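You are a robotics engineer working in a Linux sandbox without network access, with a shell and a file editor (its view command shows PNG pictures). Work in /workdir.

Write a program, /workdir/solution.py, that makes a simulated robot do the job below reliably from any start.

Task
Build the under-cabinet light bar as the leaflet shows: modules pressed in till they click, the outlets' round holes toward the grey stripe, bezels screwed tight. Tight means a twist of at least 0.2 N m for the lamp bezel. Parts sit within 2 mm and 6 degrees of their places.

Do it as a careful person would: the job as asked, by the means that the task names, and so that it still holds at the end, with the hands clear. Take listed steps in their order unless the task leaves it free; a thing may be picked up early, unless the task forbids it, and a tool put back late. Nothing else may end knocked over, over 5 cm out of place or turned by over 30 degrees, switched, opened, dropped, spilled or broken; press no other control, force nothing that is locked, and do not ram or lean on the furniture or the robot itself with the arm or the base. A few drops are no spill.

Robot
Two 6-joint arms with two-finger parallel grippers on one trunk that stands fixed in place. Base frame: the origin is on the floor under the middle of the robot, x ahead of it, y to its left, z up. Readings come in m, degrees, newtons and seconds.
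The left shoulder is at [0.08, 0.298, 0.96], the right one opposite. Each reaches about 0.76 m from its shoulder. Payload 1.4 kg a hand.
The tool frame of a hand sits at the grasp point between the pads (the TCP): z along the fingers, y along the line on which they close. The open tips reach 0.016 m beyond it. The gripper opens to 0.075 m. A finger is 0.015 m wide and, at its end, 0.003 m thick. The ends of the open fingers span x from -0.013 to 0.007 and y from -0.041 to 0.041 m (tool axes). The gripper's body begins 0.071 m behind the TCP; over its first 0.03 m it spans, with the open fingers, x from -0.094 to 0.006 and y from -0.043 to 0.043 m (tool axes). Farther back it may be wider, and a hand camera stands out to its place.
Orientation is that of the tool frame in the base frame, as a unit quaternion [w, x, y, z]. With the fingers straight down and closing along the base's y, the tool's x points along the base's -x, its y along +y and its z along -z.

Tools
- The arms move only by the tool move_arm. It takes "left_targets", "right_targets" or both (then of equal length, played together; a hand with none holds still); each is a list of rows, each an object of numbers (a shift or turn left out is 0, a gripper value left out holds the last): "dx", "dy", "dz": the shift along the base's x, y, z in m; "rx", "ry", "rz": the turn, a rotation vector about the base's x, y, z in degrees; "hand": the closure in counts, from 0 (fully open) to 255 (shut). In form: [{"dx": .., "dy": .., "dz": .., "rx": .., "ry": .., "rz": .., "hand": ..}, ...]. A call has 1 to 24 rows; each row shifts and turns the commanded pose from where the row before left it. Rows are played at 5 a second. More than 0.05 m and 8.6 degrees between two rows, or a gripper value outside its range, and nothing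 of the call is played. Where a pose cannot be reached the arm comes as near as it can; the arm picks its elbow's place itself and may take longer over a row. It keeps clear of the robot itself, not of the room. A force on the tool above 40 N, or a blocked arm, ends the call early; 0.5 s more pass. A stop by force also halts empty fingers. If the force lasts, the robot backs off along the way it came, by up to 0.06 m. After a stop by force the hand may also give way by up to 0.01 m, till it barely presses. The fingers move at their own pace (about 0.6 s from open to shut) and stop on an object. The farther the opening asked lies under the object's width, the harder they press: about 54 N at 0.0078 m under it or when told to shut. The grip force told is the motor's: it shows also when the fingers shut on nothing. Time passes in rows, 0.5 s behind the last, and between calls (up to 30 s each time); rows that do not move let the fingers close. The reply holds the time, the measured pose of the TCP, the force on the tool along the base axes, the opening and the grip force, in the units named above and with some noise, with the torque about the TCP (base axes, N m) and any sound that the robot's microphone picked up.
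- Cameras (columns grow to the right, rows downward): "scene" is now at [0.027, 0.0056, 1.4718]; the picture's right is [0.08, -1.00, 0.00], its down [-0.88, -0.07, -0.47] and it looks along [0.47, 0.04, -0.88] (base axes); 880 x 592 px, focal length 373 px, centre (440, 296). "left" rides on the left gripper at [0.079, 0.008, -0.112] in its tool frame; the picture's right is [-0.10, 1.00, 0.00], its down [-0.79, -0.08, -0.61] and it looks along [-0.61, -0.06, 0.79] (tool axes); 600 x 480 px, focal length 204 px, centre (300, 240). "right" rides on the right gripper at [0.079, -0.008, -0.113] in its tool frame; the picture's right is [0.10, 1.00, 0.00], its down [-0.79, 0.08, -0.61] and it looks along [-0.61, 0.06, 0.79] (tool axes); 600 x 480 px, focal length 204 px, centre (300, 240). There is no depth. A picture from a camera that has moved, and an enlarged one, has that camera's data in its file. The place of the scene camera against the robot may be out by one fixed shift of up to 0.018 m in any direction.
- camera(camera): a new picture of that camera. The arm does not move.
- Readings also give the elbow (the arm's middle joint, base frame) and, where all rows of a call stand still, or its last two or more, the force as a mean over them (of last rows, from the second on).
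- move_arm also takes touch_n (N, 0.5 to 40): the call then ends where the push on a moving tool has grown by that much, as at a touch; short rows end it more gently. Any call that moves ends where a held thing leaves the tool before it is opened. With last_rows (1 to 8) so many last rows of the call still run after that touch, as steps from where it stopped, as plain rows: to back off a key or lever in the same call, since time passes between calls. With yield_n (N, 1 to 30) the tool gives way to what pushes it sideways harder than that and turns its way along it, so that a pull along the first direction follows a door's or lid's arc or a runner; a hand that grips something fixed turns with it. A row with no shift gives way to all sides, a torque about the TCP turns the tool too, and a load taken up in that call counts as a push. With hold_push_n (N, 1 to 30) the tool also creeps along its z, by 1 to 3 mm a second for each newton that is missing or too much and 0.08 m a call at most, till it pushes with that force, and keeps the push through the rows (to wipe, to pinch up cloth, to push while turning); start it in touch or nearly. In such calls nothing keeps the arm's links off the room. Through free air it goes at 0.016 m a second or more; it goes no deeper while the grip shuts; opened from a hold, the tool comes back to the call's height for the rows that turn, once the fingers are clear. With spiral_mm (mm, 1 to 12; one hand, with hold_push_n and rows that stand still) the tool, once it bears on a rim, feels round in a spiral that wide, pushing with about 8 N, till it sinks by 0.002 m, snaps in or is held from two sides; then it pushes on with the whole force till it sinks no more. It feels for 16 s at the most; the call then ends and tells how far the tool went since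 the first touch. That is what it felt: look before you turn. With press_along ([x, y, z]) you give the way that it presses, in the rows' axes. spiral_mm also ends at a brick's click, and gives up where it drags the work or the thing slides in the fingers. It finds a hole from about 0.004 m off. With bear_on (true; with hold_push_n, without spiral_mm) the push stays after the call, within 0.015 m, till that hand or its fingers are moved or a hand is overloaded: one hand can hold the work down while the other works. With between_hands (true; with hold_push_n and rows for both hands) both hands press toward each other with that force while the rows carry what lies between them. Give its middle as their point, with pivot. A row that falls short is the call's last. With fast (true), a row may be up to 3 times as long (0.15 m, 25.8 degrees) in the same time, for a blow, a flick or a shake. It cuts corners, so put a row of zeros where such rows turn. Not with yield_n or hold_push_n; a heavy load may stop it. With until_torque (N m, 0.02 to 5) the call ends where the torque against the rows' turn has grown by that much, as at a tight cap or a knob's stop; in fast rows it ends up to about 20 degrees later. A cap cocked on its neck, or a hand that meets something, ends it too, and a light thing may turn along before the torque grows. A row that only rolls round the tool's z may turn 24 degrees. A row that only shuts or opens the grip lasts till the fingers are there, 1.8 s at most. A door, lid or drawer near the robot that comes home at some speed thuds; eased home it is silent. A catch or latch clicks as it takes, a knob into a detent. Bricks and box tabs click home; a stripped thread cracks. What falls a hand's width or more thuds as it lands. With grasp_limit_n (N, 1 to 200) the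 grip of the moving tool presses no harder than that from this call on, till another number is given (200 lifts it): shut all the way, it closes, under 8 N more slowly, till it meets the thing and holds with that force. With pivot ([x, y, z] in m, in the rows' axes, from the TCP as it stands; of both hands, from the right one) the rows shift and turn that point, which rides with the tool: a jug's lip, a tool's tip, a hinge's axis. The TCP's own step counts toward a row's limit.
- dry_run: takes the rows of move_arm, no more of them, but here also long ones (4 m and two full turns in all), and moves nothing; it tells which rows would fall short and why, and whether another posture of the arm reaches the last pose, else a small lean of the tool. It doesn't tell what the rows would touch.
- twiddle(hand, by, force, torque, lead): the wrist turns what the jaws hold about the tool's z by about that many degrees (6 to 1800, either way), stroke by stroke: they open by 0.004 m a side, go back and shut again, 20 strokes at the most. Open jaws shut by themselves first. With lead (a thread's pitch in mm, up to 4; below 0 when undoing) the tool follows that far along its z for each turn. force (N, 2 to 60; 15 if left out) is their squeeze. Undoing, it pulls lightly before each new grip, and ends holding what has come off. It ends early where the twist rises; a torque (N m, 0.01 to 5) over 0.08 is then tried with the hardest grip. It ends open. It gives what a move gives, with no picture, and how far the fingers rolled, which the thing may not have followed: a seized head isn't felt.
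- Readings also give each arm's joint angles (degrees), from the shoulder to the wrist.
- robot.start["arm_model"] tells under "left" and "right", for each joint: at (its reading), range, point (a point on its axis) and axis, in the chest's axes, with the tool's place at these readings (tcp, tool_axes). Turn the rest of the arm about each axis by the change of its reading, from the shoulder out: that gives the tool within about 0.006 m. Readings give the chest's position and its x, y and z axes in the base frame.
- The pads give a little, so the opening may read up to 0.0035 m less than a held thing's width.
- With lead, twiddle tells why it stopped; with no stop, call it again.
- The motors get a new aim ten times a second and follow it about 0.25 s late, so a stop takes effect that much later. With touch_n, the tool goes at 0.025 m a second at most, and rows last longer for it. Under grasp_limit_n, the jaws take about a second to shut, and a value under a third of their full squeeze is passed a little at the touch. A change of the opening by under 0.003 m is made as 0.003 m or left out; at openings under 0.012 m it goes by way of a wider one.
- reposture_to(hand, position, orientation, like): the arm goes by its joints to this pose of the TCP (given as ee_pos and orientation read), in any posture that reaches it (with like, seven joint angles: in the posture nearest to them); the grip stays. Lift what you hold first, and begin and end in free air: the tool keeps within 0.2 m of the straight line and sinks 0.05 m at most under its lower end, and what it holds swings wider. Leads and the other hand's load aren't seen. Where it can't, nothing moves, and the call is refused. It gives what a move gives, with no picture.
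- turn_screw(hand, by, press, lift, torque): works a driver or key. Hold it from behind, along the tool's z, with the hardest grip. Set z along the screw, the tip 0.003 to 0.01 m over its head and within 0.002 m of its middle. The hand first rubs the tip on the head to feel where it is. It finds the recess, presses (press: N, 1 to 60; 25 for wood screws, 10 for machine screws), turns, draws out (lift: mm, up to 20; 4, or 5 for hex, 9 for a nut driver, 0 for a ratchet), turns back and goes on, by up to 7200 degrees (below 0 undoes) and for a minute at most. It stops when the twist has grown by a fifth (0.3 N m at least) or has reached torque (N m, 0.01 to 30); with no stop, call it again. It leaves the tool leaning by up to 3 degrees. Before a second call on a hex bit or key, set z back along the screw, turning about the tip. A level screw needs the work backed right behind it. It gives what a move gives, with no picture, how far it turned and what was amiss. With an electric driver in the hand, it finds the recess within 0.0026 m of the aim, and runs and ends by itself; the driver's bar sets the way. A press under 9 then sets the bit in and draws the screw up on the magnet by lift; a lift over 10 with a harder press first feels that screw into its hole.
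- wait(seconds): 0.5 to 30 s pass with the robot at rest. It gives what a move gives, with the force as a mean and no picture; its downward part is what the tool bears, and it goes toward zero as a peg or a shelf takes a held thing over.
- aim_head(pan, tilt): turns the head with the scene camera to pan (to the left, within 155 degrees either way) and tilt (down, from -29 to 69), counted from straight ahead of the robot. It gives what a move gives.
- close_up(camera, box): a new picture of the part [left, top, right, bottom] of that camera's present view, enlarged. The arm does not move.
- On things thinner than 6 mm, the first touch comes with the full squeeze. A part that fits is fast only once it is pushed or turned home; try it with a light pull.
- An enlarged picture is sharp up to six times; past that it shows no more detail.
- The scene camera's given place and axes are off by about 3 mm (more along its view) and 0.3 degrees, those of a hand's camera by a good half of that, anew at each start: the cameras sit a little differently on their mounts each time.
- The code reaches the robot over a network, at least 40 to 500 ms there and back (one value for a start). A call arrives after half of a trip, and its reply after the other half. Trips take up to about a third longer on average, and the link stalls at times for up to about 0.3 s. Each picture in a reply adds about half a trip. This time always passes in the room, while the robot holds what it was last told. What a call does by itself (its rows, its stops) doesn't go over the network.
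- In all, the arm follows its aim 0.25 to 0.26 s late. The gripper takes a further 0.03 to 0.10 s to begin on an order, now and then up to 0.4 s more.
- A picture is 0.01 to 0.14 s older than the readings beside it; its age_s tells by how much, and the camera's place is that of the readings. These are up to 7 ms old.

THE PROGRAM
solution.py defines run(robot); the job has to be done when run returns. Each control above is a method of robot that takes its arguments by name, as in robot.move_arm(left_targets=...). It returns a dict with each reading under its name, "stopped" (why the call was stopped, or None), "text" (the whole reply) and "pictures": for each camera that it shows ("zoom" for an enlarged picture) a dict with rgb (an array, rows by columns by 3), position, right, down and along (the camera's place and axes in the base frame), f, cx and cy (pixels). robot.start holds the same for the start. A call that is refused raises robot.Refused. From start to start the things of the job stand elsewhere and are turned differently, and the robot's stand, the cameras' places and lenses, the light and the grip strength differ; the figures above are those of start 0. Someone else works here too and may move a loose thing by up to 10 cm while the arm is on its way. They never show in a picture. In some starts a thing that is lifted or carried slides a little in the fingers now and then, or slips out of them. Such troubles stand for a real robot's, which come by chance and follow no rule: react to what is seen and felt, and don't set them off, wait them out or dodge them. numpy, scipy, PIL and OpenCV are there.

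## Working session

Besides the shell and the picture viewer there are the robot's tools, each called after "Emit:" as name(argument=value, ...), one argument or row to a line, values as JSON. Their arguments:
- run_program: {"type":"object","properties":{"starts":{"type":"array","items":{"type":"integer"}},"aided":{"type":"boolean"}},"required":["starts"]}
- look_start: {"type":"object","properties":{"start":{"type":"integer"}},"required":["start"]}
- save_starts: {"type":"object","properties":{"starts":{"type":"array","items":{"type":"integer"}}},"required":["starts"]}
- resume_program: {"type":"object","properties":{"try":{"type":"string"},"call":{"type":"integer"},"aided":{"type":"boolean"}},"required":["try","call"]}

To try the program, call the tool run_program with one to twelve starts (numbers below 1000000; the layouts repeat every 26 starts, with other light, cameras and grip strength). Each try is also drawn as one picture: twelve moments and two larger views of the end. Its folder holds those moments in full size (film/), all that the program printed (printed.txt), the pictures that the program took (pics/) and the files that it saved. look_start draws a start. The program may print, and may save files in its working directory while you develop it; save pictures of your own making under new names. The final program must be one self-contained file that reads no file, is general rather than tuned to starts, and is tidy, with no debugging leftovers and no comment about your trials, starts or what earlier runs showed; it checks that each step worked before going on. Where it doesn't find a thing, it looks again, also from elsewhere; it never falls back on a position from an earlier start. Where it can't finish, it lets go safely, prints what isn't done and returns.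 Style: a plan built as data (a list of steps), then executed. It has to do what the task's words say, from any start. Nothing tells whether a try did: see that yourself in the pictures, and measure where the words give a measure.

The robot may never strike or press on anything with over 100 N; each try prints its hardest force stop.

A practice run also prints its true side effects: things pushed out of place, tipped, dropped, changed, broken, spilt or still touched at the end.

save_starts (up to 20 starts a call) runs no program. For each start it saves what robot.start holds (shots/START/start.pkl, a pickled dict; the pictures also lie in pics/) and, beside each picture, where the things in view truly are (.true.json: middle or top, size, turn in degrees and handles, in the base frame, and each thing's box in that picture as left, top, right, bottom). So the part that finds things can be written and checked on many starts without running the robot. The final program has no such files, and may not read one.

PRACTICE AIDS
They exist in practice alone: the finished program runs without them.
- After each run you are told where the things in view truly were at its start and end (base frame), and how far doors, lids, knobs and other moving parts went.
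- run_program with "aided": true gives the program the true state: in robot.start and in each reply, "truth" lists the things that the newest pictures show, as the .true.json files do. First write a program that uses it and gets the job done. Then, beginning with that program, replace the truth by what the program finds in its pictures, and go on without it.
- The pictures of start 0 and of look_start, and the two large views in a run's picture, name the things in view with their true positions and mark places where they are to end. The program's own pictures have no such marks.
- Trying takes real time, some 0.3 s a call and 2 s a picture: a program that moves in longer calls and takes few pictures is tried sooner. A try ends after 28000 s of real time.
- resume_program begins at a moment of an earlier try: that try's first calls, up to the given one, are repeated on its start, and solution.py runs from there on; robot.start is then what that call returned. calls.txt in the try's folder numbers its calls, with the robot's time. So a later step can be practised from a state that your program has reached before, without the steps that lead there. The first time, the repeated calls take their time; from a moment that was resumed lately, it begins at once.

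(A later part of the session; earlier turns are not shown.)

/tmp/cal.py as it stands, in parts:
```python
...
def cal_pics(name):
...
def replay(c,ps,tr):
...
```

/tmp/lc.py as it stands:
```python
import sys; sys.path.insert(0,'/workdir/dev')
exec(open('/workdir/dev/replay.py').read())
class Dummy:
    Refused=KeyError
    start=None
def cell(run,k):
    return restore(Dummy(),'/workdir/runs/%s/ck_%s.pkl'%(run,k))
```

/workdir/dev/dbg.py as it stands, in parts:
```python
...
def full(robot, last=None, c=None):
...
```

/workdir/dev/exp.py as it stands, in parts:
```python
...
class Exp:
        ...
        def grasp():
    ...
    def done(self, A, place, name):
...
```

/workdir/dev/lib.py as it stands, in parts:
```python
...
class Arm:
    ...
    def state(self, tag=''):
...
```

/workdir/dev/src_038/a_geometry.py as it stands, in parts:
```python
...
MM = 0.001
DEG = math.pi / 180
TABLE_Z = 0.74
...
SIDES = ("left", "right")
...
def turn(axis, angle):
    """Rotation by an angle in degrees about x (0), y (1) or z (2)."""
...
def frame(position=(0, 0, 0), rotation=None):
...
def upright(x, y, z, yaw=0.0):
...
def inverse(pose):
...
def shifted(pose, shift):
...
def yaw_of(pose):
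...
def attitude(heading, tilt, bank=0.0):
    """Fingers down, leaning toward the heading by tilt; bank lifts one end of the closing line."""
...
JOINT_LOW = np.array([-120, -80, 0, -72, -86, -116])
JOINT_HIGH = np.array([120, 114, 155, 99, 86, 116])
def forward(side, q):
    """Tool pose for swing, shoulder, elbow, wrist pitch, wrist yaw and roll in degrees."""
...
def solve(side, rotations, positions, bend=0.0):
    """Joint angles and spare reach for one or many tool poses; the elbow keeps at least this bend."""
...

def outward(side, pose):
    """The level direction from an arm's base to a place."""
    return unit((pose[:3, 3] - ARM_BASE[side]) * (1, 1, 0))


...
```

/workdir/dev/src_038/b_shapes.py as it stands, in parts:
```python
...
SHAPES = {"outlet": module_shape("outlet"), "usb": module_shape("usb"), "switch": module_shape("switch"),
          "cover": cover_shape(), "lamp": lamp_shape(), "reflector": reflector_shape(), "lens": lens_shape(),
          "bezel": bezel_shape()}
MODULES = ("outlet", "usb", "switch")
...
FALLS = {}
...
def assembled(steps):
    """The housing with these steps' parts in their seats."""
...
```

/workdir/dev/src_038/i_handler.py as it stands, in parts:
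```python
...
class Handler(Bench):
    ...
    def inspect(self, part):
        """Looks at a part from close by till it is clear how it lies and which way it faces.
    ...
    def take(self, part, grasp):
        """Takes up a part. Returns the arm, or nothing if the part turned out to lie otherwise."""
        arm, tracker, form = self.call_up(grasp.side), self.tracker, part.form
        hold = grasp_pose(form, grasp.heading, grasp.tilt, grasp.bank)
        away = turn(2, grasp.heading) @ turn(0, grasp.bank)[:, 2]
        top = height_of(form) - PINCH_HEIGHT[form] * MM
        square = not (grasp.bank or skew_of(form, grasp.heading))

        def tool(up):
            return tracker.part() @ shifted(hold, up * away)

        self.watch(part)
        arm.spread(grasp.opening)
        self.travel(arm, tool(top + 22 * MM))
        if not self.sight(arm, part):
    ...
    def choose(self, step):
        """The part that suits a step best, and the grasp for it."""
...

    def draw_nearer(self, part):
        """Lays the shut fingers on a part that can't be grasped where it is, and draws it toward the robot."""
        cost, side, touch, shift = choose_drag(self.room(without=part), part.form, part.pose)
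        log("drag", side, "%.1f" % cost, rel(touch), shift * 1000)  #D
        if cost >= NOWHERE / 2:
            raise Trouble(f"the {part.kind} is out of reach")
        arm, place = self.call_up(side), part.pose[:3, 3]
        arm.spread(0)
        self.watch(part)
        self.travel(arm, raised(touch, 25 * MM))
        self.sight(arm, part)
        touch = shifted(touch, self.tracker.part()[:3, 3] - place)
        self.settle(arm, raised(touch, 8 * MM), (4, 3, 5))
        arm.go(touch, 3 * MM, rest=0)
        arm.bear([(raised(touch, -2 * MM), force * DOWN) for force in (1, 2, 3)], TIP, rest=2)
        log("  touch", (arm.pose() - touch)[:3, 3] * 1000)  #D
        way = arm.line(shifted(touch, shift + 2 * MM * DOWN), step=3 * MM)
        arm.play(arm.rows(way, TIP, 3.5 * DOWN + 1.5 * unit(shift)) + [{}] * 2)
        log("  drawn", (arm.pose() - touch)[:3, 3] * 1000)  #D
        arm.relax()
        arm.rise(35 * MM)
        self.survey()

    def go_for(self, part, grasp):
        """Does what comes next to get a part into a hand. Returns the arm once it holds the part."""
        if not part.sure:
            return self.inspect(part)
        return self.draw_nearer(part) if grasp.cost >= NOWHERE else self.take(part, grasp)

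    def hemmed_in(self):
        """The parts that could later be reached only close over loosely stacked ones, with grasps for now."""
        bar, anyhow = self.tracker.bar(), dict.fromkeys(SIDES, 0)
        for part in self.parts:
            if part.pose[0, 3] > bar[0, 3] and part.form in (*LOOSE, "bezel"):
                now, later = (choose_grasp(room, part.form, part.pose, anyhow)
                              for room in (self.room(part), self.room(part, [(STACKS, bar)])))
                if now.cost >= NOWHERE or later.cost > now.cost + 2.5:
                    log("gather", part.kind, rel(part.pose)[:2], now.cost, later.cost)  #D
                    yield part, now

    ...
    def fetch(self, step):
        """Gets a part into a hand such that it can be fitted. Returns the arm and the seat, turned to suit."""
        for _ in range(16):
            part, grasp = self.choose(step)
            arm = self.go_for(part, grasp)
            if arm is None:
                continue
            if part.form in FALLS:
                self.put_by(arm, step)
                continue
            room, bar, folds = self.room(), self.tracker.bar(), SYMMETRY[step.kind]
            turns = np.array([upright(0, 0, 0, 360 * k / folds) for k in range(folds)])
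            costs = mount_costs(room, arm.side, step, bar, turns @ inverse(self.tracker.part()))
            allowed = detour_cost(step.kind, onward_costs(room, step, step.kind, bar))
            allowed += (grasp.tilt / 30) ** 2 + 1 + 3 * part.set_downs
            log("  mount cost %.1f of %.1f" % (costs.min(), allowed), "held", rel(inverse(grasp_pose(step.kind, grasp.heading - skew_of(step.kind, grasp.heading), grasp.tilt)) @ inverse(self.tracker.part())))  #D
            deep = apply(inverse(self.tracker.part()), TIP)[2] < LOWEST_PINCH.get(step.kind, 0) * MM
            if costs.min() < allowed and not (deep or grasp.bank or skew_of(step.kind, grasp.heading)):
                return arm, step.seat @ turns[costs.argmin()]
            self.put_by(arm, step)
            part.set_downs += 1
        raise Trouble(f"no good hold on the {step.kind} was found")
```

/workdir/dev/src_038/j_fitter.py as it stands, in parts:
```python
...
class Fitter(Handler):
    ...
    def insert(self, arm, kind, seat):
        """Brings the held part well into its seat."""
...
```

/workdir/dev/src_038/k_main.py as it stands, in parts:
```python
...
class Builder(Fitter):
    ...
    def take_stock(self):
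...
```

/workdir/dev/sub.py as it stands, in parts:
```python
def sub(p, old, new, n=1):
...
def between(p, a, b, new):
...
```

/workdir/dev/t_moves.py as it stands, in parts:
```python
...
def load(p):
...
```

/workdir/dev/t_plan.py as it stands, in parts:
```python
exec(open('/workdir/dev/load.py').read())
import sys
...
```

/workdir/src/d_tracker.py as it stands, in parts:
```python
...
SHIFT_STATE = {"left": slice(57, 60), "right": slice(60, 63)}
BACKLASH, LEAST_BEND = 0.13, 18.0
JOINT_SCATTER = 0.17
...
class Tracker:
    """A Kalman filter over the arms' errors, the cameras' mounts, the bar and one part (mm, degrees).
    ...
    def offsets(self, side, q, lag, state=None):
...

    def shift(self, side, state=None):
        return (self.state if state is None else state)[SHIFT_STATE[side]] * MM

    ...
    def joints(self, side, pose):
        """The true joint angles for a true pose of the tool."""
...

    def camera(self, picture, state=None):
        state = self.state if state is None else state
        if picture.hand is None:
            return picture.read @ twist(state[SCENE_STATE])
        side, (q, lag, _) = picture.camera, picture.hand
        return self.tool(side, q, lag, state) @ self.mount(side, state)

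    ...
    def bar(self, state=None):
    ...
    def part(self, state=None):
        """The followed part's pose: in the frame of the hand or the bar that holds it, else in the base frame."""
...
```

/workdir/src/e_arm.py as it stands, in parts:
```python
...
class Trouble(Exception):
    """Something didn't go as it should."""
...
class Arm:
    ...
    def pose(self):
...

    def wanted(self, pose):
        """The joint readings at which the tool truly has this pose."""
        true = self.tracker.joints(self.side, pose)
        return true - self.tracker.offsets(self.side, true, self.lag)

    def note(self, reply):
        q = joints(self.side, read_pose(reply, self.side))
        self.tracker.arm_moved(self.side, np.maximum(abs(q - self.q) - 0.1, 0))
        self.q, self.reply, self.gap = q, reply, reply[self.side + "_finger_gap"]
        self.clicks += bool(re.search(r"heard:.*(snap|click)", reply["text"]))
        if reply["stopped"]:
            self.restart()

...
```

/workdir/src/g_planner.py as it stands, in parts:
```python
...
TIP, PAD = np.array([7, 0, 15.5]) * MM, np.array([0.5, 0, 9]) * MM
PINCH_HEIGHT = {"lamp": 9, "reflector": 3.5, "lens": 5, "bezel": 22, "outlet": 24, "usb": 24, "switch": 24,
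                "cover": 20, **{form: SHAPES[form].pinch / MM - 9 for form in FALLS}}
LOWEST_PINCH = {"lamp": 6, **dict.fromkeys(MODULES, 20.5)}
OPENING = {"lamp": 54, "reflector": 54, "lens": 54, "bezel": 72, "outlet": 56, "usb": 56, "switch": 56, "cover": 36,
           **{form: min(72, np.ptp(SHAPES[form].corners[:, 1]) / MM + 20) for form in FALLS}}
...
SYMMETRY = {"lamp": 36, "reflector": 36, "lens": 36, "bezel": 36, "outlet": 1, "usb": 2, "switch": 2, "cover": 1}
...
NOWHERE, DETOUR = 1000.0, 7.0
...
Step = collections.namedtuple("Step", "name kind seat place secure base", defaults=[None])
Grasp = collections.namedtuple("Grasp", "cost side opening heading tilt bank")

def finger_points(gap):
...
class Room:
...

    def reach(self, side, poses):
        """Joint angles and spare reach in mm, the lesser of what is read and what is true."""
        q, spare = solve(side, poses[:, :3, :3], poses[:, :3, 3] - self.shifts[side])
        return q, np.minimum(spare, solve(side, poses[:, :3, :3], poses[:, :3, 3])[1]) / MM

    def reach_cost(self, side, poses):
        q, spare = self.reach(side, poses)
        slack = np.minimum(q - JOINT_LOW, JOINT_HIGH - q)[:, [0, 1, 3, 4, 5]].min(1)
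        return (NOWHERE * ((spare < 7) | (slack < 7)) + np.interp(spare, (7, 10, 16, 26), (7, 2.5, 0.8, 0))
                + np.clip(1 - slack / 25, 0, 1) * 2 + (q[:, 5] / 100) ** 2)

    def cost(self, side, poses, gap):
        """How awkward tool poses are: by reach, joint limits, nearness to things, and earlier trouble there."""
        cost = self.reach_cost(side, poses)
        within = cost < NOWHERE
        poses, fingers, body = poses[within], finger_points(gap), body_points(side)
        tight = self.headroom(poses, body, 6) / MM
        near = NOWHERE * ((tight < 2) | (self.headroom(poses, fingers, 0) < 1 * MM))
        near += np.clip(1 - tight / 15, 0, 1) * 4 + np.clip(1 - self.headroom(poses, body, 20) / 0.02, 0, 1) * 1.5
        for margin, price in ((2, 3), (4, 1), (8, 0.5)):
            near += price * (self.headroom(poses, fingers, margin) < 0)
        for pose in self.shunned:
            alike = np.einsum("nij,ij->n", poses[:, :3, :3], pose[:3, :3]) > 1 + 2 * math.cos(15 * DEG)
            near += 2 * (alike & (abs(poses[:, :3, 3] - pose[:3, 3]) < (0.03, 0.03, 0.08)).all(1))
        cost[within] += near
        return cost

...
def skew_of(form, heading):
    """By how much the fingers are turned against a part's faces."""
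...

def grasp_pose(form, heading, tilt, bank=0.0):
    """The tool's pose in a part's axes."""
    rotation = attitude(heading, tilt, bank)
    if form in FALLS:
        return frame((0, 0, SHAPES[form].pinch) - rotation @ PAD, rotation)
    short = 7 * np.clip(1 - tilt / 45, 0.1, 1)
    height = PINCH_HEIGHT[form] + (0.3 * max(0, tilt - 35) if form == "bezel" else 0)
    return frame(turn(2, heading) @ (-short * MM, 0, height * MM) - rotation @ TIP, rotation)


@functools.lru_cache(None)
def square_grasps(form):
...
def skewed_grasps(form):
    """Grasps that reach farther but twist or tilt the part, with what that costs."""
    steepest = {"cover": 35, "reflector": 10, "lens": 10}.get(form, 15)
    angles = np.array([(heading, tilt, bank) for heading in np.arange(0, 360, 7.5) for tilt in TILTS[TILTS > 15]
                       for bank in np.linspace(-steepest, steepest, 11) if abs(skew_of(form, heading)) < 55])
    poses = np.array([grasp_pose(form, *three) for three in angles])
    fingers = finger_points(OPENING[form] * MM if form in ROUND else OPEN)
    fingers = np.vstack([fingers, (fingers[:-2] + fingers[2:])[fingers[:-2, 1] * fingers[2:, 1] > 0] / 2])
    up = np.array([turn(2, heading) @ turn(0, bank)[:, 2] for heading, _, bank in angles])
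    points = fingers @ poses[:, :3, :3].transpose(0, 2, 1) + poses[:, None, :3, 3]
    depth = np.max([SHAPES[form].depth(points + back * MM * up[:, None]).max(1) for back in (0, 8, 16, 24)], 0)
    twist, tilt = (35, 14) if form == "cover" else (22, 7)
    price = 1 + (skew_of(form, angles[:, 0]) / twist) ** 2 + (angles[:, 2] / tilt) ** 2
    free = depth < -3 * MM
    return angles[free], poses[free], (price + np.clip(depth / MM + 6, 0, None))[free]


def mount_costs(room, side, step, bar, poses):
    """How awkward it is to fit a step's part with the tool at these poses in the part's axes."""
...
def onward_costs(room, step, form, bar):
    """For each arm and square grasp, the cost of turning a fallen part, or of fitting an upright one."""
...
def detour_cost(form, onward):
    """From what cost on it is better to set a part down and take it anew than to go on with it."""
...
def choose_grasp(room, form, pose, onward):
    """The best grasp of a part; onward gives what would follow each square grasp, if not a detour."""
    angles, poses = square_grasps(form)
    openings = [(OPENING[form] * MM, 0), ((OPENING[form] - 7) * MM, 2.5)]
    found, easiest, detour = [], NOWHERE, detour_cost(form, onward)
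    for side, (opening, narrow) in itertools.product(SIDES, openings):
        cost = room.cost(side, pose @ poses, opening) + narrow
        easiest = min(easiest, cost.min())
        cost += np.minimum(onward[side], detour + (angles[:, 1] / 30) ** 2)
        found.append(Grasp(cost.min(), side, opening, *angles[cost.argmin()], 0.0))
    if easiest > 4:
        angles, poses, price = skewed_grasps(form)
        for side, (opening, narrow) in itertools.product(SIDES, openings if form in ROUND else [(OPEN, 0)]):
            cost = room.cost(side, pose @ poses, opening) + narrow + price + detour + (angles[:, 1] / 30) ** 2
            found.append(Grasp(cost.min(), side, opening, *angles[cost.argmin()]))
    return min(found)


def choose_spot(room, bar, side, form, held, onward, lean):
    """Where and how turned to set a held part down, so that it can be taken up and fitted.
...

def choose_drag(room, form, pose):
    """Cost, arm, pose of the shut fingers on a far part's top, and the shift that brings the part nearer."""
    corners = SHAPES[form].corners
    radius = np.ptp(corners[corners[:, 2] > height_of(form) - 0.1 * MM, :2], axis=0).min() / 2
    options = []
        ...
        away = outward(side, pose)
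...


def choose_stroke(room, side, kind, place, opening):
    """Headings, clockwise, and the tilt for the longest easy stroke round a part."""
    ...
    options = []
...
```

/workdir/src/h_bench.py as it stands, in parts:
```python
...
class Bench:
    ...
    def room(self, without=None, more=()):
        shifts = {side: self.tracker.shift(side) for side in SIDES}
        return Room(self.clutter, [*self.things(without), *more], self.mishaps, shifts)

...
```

```bash
cd /workdir
cat > /tmp/ed2.py <<'E'
import sys; sys.path.insert(0,'/workdir/dev')
from sub import *
sub('a_geometry.py','''def outward(side, pose):''','''def stretch(q):
    """The direction from the shoulder to the wrist, for one or many sets of joint angles."""
    swing, slope = q[..., 0] * DEG, (q[..., 1] + q[..., 2] / 2) * DEG
    return np.stack([np.cos(swing) * np.sin(slope), np.sin(swing) * np.sin(slope), np.cos(slope)], -1)


def outward(side, pose):''')
sub('d_tracker.py','0.13, 18.0','0.13, 15.0')
between('d_tracker.py','    def shift(self, side','    def camera(','''    def shift(self, side, true, state=None):
        """How far the tool lies from where its true joint angles put it; near full stretch it falls short."""
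        shift, along = (self.state if state is None else state)[SHIFT_STATE[side]] * MM, stretch(true)
        gain = shift @ along
        return shift - along * max(0.9 * gain, -0.6 * gain) * math.exp(-(true[2] / 22) ** 2)

    def tool(self, side, q, lag, state=None):
        true = q + self.offsets(side, q, lag, state)
        return shifted(forward(side, true), self.shift(side, true, state))

    def readings(self, side, pose, lag):
        """The joint readings at which the tool truly has this pose."""
        true = np.full(6, 90.0)
        for _ in range(6):
            true = joints(side, shifted(pose, -self.shift(side, true)), LEAST_BEND)
        return true - self.offsets(side, true, lag)

''')
between('e_arm.py','    def wanted(self','    def note(','''    def wanted(self, pose):
        return self.tracker.readings(self.side, pose, self.lag)

''')
sub('h_bench.py','{side: self.tracker.shift(side) for side in SIDES}','{side: self.tracker.state[SHIFT_STATE[side]] * MM for side in SIDES}')
between('g_planner.py','    def reach(self','    def cost(self','''    def reach(self, side, poses):
        """Joint angles, and the spare reach in mm that the arm's errors leave."""
        q, spare = solve(side, poses[:, :3, :3], poses[:, :3, 3] - self.shifts[side])
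        gain = stretch(q) @ self.shifts[side] / MM
        return q, spare / MM - np.max([-0.33 * gain, 0.5 * gain, gain - 3], 0)

    def reach_cost(self, side, poses):
        q, spare = self.reach(side, poses)
        slack = np.minimum(q - JOINT_LOW, JOINT_HIGH - q)[:, [0, 1, 3, 4, 5]].min(1)
        return (NOWHERE * ((spare < 4.5) | (slack < 7)) + np.interp(spare, (4, 7, 10, 16, 26), (13, 6, 2.5, 0.8, 0))
                + np.clip(1 - slack / 25, 0, 1) * 2 + (q[:, 5] / 100) ** 2)

''')
sub('g_planner.py','"cost side opening heading tilt bank")','"cost side opening heading tilt bank short", defaults=[0, 0])')
sub('g_planner.py','*angles[cost.argmin()], 0.0))','*angles[cost.argmin()]))')
between('g_planner.py','def grasp_pose','@functools','''def grasp_pose(form, heading, tilt, bank=0.0, short=0.0):
    """The tool's pose in a part's axes; short is how many mm nearer than usual the fingers pinch."""
    rotation, back = attitude(heading, tilt, bank), turn(2, heading)[:, 0] * -MM
    if form in FALLS:
        return frame((0, 0, SHAPES[form].pinch) + short * back - rotation @ PAD, rotation)
    height = PINCH_HEIGHT[form]
    if form == "bezel":
        height = min(height + 0.35 * max(0, tilt - 35), 33.5 - abs(bank) / 2)
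    short += 7 * np.clip(1 - tilt / 45, 0.1, 1)
    return frame((0, 0, height * MM) + short * back - rotation @ TIP, rotation)


''')
between('g_planner.py','    steepest = {','    fingers = finger_points(OPENING','''    steepest = {"cover": 35, "reflector": 10, "lens": 10}.get(form, 15)
    shorts = np.linspace(0, SHORTEST.get(form, 6), 4)
    reaches = [*itertools.product(np.arange(18, 49, 3), [0]), *itertools.product(np.arange(51, 67, 1.5), shorts)]
    angles = np.array([(heading, tilt, bank, short) for heading in np.arange(0, 360, 7.5) for tilt, short in reaches
                       for bank in np.linspace(-steepest, steepest, 7) if abs(skew_of(form, heading)) < 55])
    poses = np.array([grasp_pose(form, *four) for four in angles])
''')
sub('g_planner.py','for heading, _, bank in angles])','for heading, _, bank, _ in angles])')
sub('g_planner.py','''(angles[:, 2] / tilt) ** 2
''','''(angles[:, 2] / tilt) ** 2
    price += 6 * (angles[:, 3] / shorts[-1]) ** 2
''')
sub('g_planner.py','''OPENING = {''','''SHORTEST = {"lamp": 8, "reflector": 8, "lens": 8, "bezel": 11, "cover": 27, **dict.fromkeys(MODULES, 11)}
OPENING = {''')
between('g_planner.py','def choose_drag','def choose_stroke','')
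between('i_handler.py','    def draw_nearer','    def hemmed_in','''    def go_for(self, part, grasp):
        """Does what comes next to get a part into a hand. Returns the arm once it holds the part."""
        if not part.sure:
            return self.inspect(part)
        if grasp.cost >= NOWHERE:
            raise Trouble(f"the {part.kind} is out of reach")
        return self.take(part, grasp)

''')
sub('i_handler.py','grasp_pose(form, grasp.heading, grasp.tilt, grasp.bank)','grasp_pose(form, grasp.heading, grasp.tilt, grasp.bank, grasp.short)')
sub('i_handler.py','square = not (grasp.bank or skew_of(form, grasp.heading))','square = is_square(form, grasp)')
sub('i_handler.py','if costs.min() < allowed and not (deep or grasp.bank or skew_of(step.kind, grasp.heading)):','if costs.min() < allowed and is_square(step.kind, grasp) and not deep:')
sub('g_planner.py','''def grasp_pose(form''','''def is_square(form, grasp):
    return not (grasp.bank or grasp.short or skew_of(form, grasp.heading))


def grasp_pose(form''')
E
python /tmp/ed2.py; grep -n "drag\|gather" runs/038_start59/out.txt | head; grep -n "choose bezel" runs/038_start59/out.txt; grep -n "gather lens\|choose lens" runs/032_start5/out.txt;  grep -n "gather bezel" runs/034_start8/out.txt
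cat > /tmp/t_far2.py <<'E'
exec(open('/tmp/lc.py').read())
c=cell('038_start62',0); st,cov,M=pickle.load(open('/tmp/far10.pkl','rb'))
tr=c.tracker; tr.state,tr.cov=st,cov
for p in c.parts: p.pose=M@p.pose
c.leaflet=M@c.leaflet; c.clutter=c.clutter*0
far=max((p for p in c.parts if p.kind=='bezel'),key=lambda p:p.pose[0,3])
tr.built=assembled(c.plan[:6])
room=c.room(without=far)
t=time.time(); skewed_grasps('bezel'); print(time.time()-t)
for x in (.73,.74,.75,.755,.76,.764,.768,.772):
    t=time.time(); g=choose_grasp(room,'bezel',upright(x,.196,.74),dict.fromkeys(SIDES,0)); print(x,g.side,np.array([g.cost,*g[3:]]),'%.2f'%(time.time()-t))
for form in ('lens','outlet','cover','lamp'):
  for shift in (-25,-10,0,10):
    room.shifts['left']=np.array([shift,0,0])*MM; best=[]
    for yaw in (0,45,90):
      xs=[x for x in np.arange(.68,.80,.004) if choose_grasp(room,form,upright(x,.33,.74,yaw),dict.fromkeys(SIDES,0)).cost<NOWHERE]; best.append(max(xs,default=0)-.08)
    print(form,shift,np.array(best)*1000)
# inverse check
for e in (60,30,22,18,15):
    q=np.array([-8,70,e,60,0,0.]); P=tr.tool('left',q,0); print(e,tr.readings('left',P,0)-q,(tr.tool('left',tr.readings('left',P,0),0)-P)[:3,3]*1000)
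E
python /tmp/t_far2.py
```

```text
243: 388 gather bezel [697.5 -15.2] 1005.5006337553549 1005.5078471436373
244: 388 drag right 0.8 [707.1 -10.9 789.5 -84.8  84.7   2.9] [-18.3  -8.2  -0. ]
253: 411 gather bezel [692.7 -14. ] 18.72655393971415 1005.6960514146037
526: 823 choose bezel [336.6 222.9   0. ] left [  0.8  72.  340.   27.    0. ]
564: 935 choose bezel [485.1 -43.1  20. ] right [ 2.2 72.  10.  36.   0. ]
604:1059 choose bezel [709.9 194.5   0. ] left [  9.6  72.  340.   48.    0. ]
616:1083 choose bezel [350.1 -60.  -30.4] right [ 0.7 72.  70.  27.   0. ]
383: 582 choose lens [ 374.2 -223.     0. ] left [  1.5  54.  300.   33.    0. ]
417: 632 choose lens [ 644.8 -238.9    0. ] right [ 1.1 54.  30.  30.   0. ]
445: 674 choose lens [ 732.6 -359.1    0. ] right [10.1 54.   0.  51.   0. ]
461: 700 choose lens [342.6 -68.5  40. ] right [ 0. 54.  0. 15.  0.]
5.364105939865112
0.73 left [  1.3 340.   60.    0.    0. ] 0.04
0.74 left [  4.8 350.   60.    0.    0. ] 0.06
0.75 left [ 18.2 345.   63.    0.    3.7] 0.05
0.755 left [ 20.  352.5  64.5   0.    3.7] 0.04
0.76 left [ 23.  352.5  64.5   0.    7.3] 0.04
0.764 left [ 26.7 352.5  64.5   0.   11. ] 0.03
0.768 left [ 33.6 352.5  64.5   0.   11. ] 0.03
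0.772 left [1013.  350.   51.    0.    0.] 0.03
lens -25 [668. 668. 668.]
lens -10 [688. 688. 688.]
lens 0 [700. 700. 700.]
lens 10 [704. 704. 704.]
outlet -25 [692. 692. 692.]
outlet -10 [712. 712. 712.]
outlet 0 [716. 716. 716.]
outlet 10 [716. 716. 716.]
cover -25 [708. 704. 696.]
cover -10 [716. 716. 716.]
cover 0 [716. 716. 716.]
cover 10 [716. 716. 716.]
lamp -25 [672. 672. 672.]
lamp -10 [692. 692. 692.]
lamp 0 [708. 708. 708.]
lamp 10 [708. 708. 708.]
60 [ 0. -0. -0. -0.  0.  0.] [ 0.2 -0.   0. ]
30 [ 0. -0.  0. -0.  0.  0.] [ 0.1 -0.   0.1]
22 [ 0.  -0.3  0.5 -0.3  0.   0. ] [-0.  0.  0.]
18 [-0.  -1.3  2.6 -1.3 -0.  -0. ] [-0.2  0.   0. ]
15 [ 0.  -2.8  5.7 -2.9  0.   0. ] [-0.2  0.   0. ]
```

```bash
cd /workdir; python - <<'E'
import sys; sys.path.insert(0,'/workdir/dev')
from sub import *
sub('g_planner.py','np.arange(18, 49, 3), [0]), *itertools.product(np.arange(51, 67, 1.5), shorts)]','np.arange(18, 43, 3), [0]), *itertools.product(np.arange(45, 67, 1.5), shorts)]')
E
cat > dev/mk_cells.py <<'E'
exec(open('/tmp/cal.py').read())
out={}
for name in G:
    if name[:3] in ('030','035'): continue
    c,ps=cal_pics(name); old=c.tracker.bar(); tr=Tracker(); replay(c,ps,tr)
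    out[int(name[9:])%26]=(name,tr.state,tr.cov,tr.bar()@inverse(old))
pickle.dump(out,open('/workdir/dev/cells.pkl','wb'))
E
cp /tmp/cal.py /tmp/lc.py /tmp/gauge.pkl dev/ ; python dev/mk_cells.py
cat > dev/t_plan.py <<'E'
exec(open('/workdir/dev/lc.py').read())
cells=pickle.load(open('/workdir/dev/cells.pkl','rb')); rng=np.random.default_rng(int(sys.argv[1]))
import builtins
def log(*a): pass
for s in sorted(cells):
    if len(sys.argv)>2 and str(s) not in sys.argv[2:]: continue
    name,st,cov,M=cells[s]; c=cell(name,0); tr=c.tracker; tr.state,tr.cov=st.copy(),cov; t=time.time(); msg=[]
    for p in c.parts: p.pose=M@p.pose@upright(0,0,0,rng.uniform(0,360) if int(sys.argv[1]) else 0)
    c.leaflet=M@c.leaflet; bar=tr.bar()
    def tag(p,g): return '%s%s%d'%(p.kind[:3],g.side[0].upper(),g.tilt)+('' if is_square(p.form,g) else '[s%d b%d -%d]'%(skew_of(p.form,g.heading),g.bank,g.short))+('(%.0f)'%g.cost if g.cost>11 else '')
    def put(p,g,step):
        gp=grasp_pose(p.kind,g.heading-skew_of(p.kind,g.heading),g.tilt,0,g.short); r=c.room(without=p); on=onward_costs(r,step,p.form,bar)
        for lean in (0,6,12,20):
            cost,place=choose_spot(r,bar,g.side,p.kind,inverse(gp),on,lean)
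            if cost<NOWHERE: break
        msg.append(tag(p,g)+'>'+('%.0f'%cost if cost>6 else '')+('L%d'%lean if lean else ''))
        if place is not None: p.pose=upright(*place[:2,3],TABLE_Z,yaw_of(place))
    for step in c.plan:
        if step.kind in ('lamp','reflector'):
            for _ in range(6):
                p,g=next(c.hemmed_in(),(None,None))
                if p is None: break
                if g.cost>=NOWHERE: msg.append('g:%s:FAIL'%p.kind); p.pose=upright(.3,0,.74); continue
                msg.append('g:'); put(p,g,next(x for x in reversed(c.plan) if x.kind==p.kind))
        for hop in range(4):
            p,g=c.choose(step); r=c.room(without=p); on=onward_costs(r,step,p.form,bar)
            if g.cost>=NOWHERE: msg.append('%s:FAIL'%p.kind); break
            gp=grasp_pose(p.kind,g.heading-skew_of(p.kind,g.heading),g.tilt)
            mc=mount_costs(r,g.side,step,bar,np.array([upright(0,0,0,a)@gp for a in np.arange(SYMMETRY[p.kind])*360/SYMMETRY[p.kind]])).min()
            if mc<detour_cost(p.kind,on)+(g.tilt/30)**2+1+3*hop and is_square(p.form,g): msg.append(tag(p,g)+('m%.0f'%mc if mc>4 else '')); break
            put(p,g,step)
        c.parts.remove(p); c.done.add(step.name); c.take_stock()
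    print(s,'%.0fs'%(time.time()-t),st[[57,60]],*msg,flush=True)
E
python dev/t_plan.py 0
```

```text
0 5s [-4.4  1.3] covL0> covL9 covR33[s30 b11 -0]> covR15 outL27 outR15> outL21 usbL30 swiR45m5 lamL18 lamL30 lamR27 refL12 refL33 refR21 lenL12 lenL18 lenR21 bezL12 bezL30 bezL42Traceback (most recent call last):
  File "/workdir/dev/t_plan.py", line 26, in <module>
    p,g=c.choose(step); r=c.room(without=p); on=onward_costs(r,step,p.form,bar)
        ~~~~~~~~^^^^^^
  File "/workdir/src/i_handler.py", line 202, in choose
    room = self.room(without=part)
  File "/workdir/src/h_bench.py", line 35, in room
    return Room(self.clutter, [*self.things(without), *more], self.mishaps, shifts)
                                ~~~~~~~~~~~^^^^^^^^^
  File "/workdir/src/h_bench.py", line 30, in things
    loose = [(SHAPES[part.form], part.pose) for part in self.parts if part is not without]
                     ^^^^^^^^^
AttributeError: 'Part' object has no attribute 'form'
```

```bash
cd /workdir && ls && wc -l src/* && cat dev/t_plan.py
```

```text
dev
pics
runs
shots
solution.py
src
start0
   171 src/a_geometry.py
   354 src/b_shapes.py
   110 src/c_vision.py
   240 src/d_tracker.py
   211 src/e_arm.py
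   310 src/f_survey.py
   293 src/g_planner.py
   208 src/h_bench.py
   260 src/i_handler.py
   352 src/j_fitter.py
   158 src/k_main.py
  2667 total
exec(open('/workdir/dev/lc.py').read())
cells=pickle.load(open('/workdir/dev/cells.pkl','rb')); rng=np.random.default_rng(int(sys.argv[1]))
import builtins
def log(*a): pass
for s in sorted(cells):
    if len(sys.argv)>2 and str(s) not in sys.argv[2:]: continue
    name,st,cov,M=cells[s]; c=cell(name,0); tr=c.tracker; tr.state,tr.cov=st.copy(),cov; t=time.time(); msg=[]
    for p in c.parts: p.pose=M@p.pose@upright(0,0,0,rng.uniform(0,360) if int(sys.argv[1]) else 0)
    c.leaflet=M@c.leaflet; bar=tr.bar()
    def tag(p,g): return '%s%s%d'%(p.kind[:3],g.side[0].upper(),g.tilt)+('' if is_square(p.form,g) else '[s%d b%d -%d]'%(skew_of(p.form,g.heading),g.bank,g.short))+('(%.0f)'%g.cost if g.cost>11 else '')
    def put(p,g,step):
        gp=grasp_pose(p.kind,g.heading-skew_of(p.kind,g.heading),g.tilt,0,g.short); r=c.room(without=p); on=onward_costs(r,step,p.form,bar)
        for lean in (0,6,12,20):
            cost,place=choose_spot(r,bar,g.side,p.kind,inverse(gp),on,lean)
            if cost<NOWHERE: break
        msg.append(tag(p,g)+'>'+('%.0f'%cost if cost>6 else '')+('L%d'%lean if lean else ''))
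        if place is not None: p.pose=upright(*place[:2,3],TABLE_Z,yaw_of(place))
    for step in c.plan:
        if step.kind in ('lamp','reflector'):
            for _ in range(6):
                p,g=next(c.hemmed_in(),(None,None))
                if p is None: break
                if g.cost>=NOWHERE: msg.append('g:%s:FAIL'%p.kind); p.pose=upright(.3,0,.74); continue
                msg.append('g:'); put(p,g,next(x for x in reversed(c.plan) if x.kind==p.kind))
        for hop in range(4):
            p,g=c.choose(step); r=c.room(without=p); on=onward_costs(r,step,p.form,bar)
            if g.cost>=NOWHERE: msg.append('%s:FAIL'%p.kind); break
            gp=grasp_pose(p.kind,g.heading-skew_of(p.kind,g.heading),g.tilt)
            mc=mount_costs(r,g.side,step,bar,np.array([upright(0,0,0,a)@gp for a in np.arange(SYMMETRY[p.kind])*360/SYMMETRY[p.kind]])).min()
            if mc<detour_cost(p.kind,on)+(g.tilt/30)**2+1+3*hop and is_square(p.form,g): msg.append(tag(p,g)+('m%.0f'%mc if mc>4 else '')); break
            put(p,g,step)
        c.parts.remove(p); c.done.add(step.name); c.take_stock()
    print(s,'%.0fs'%(time.time()-t),st[[57,60]],*msg,flush=True)
```

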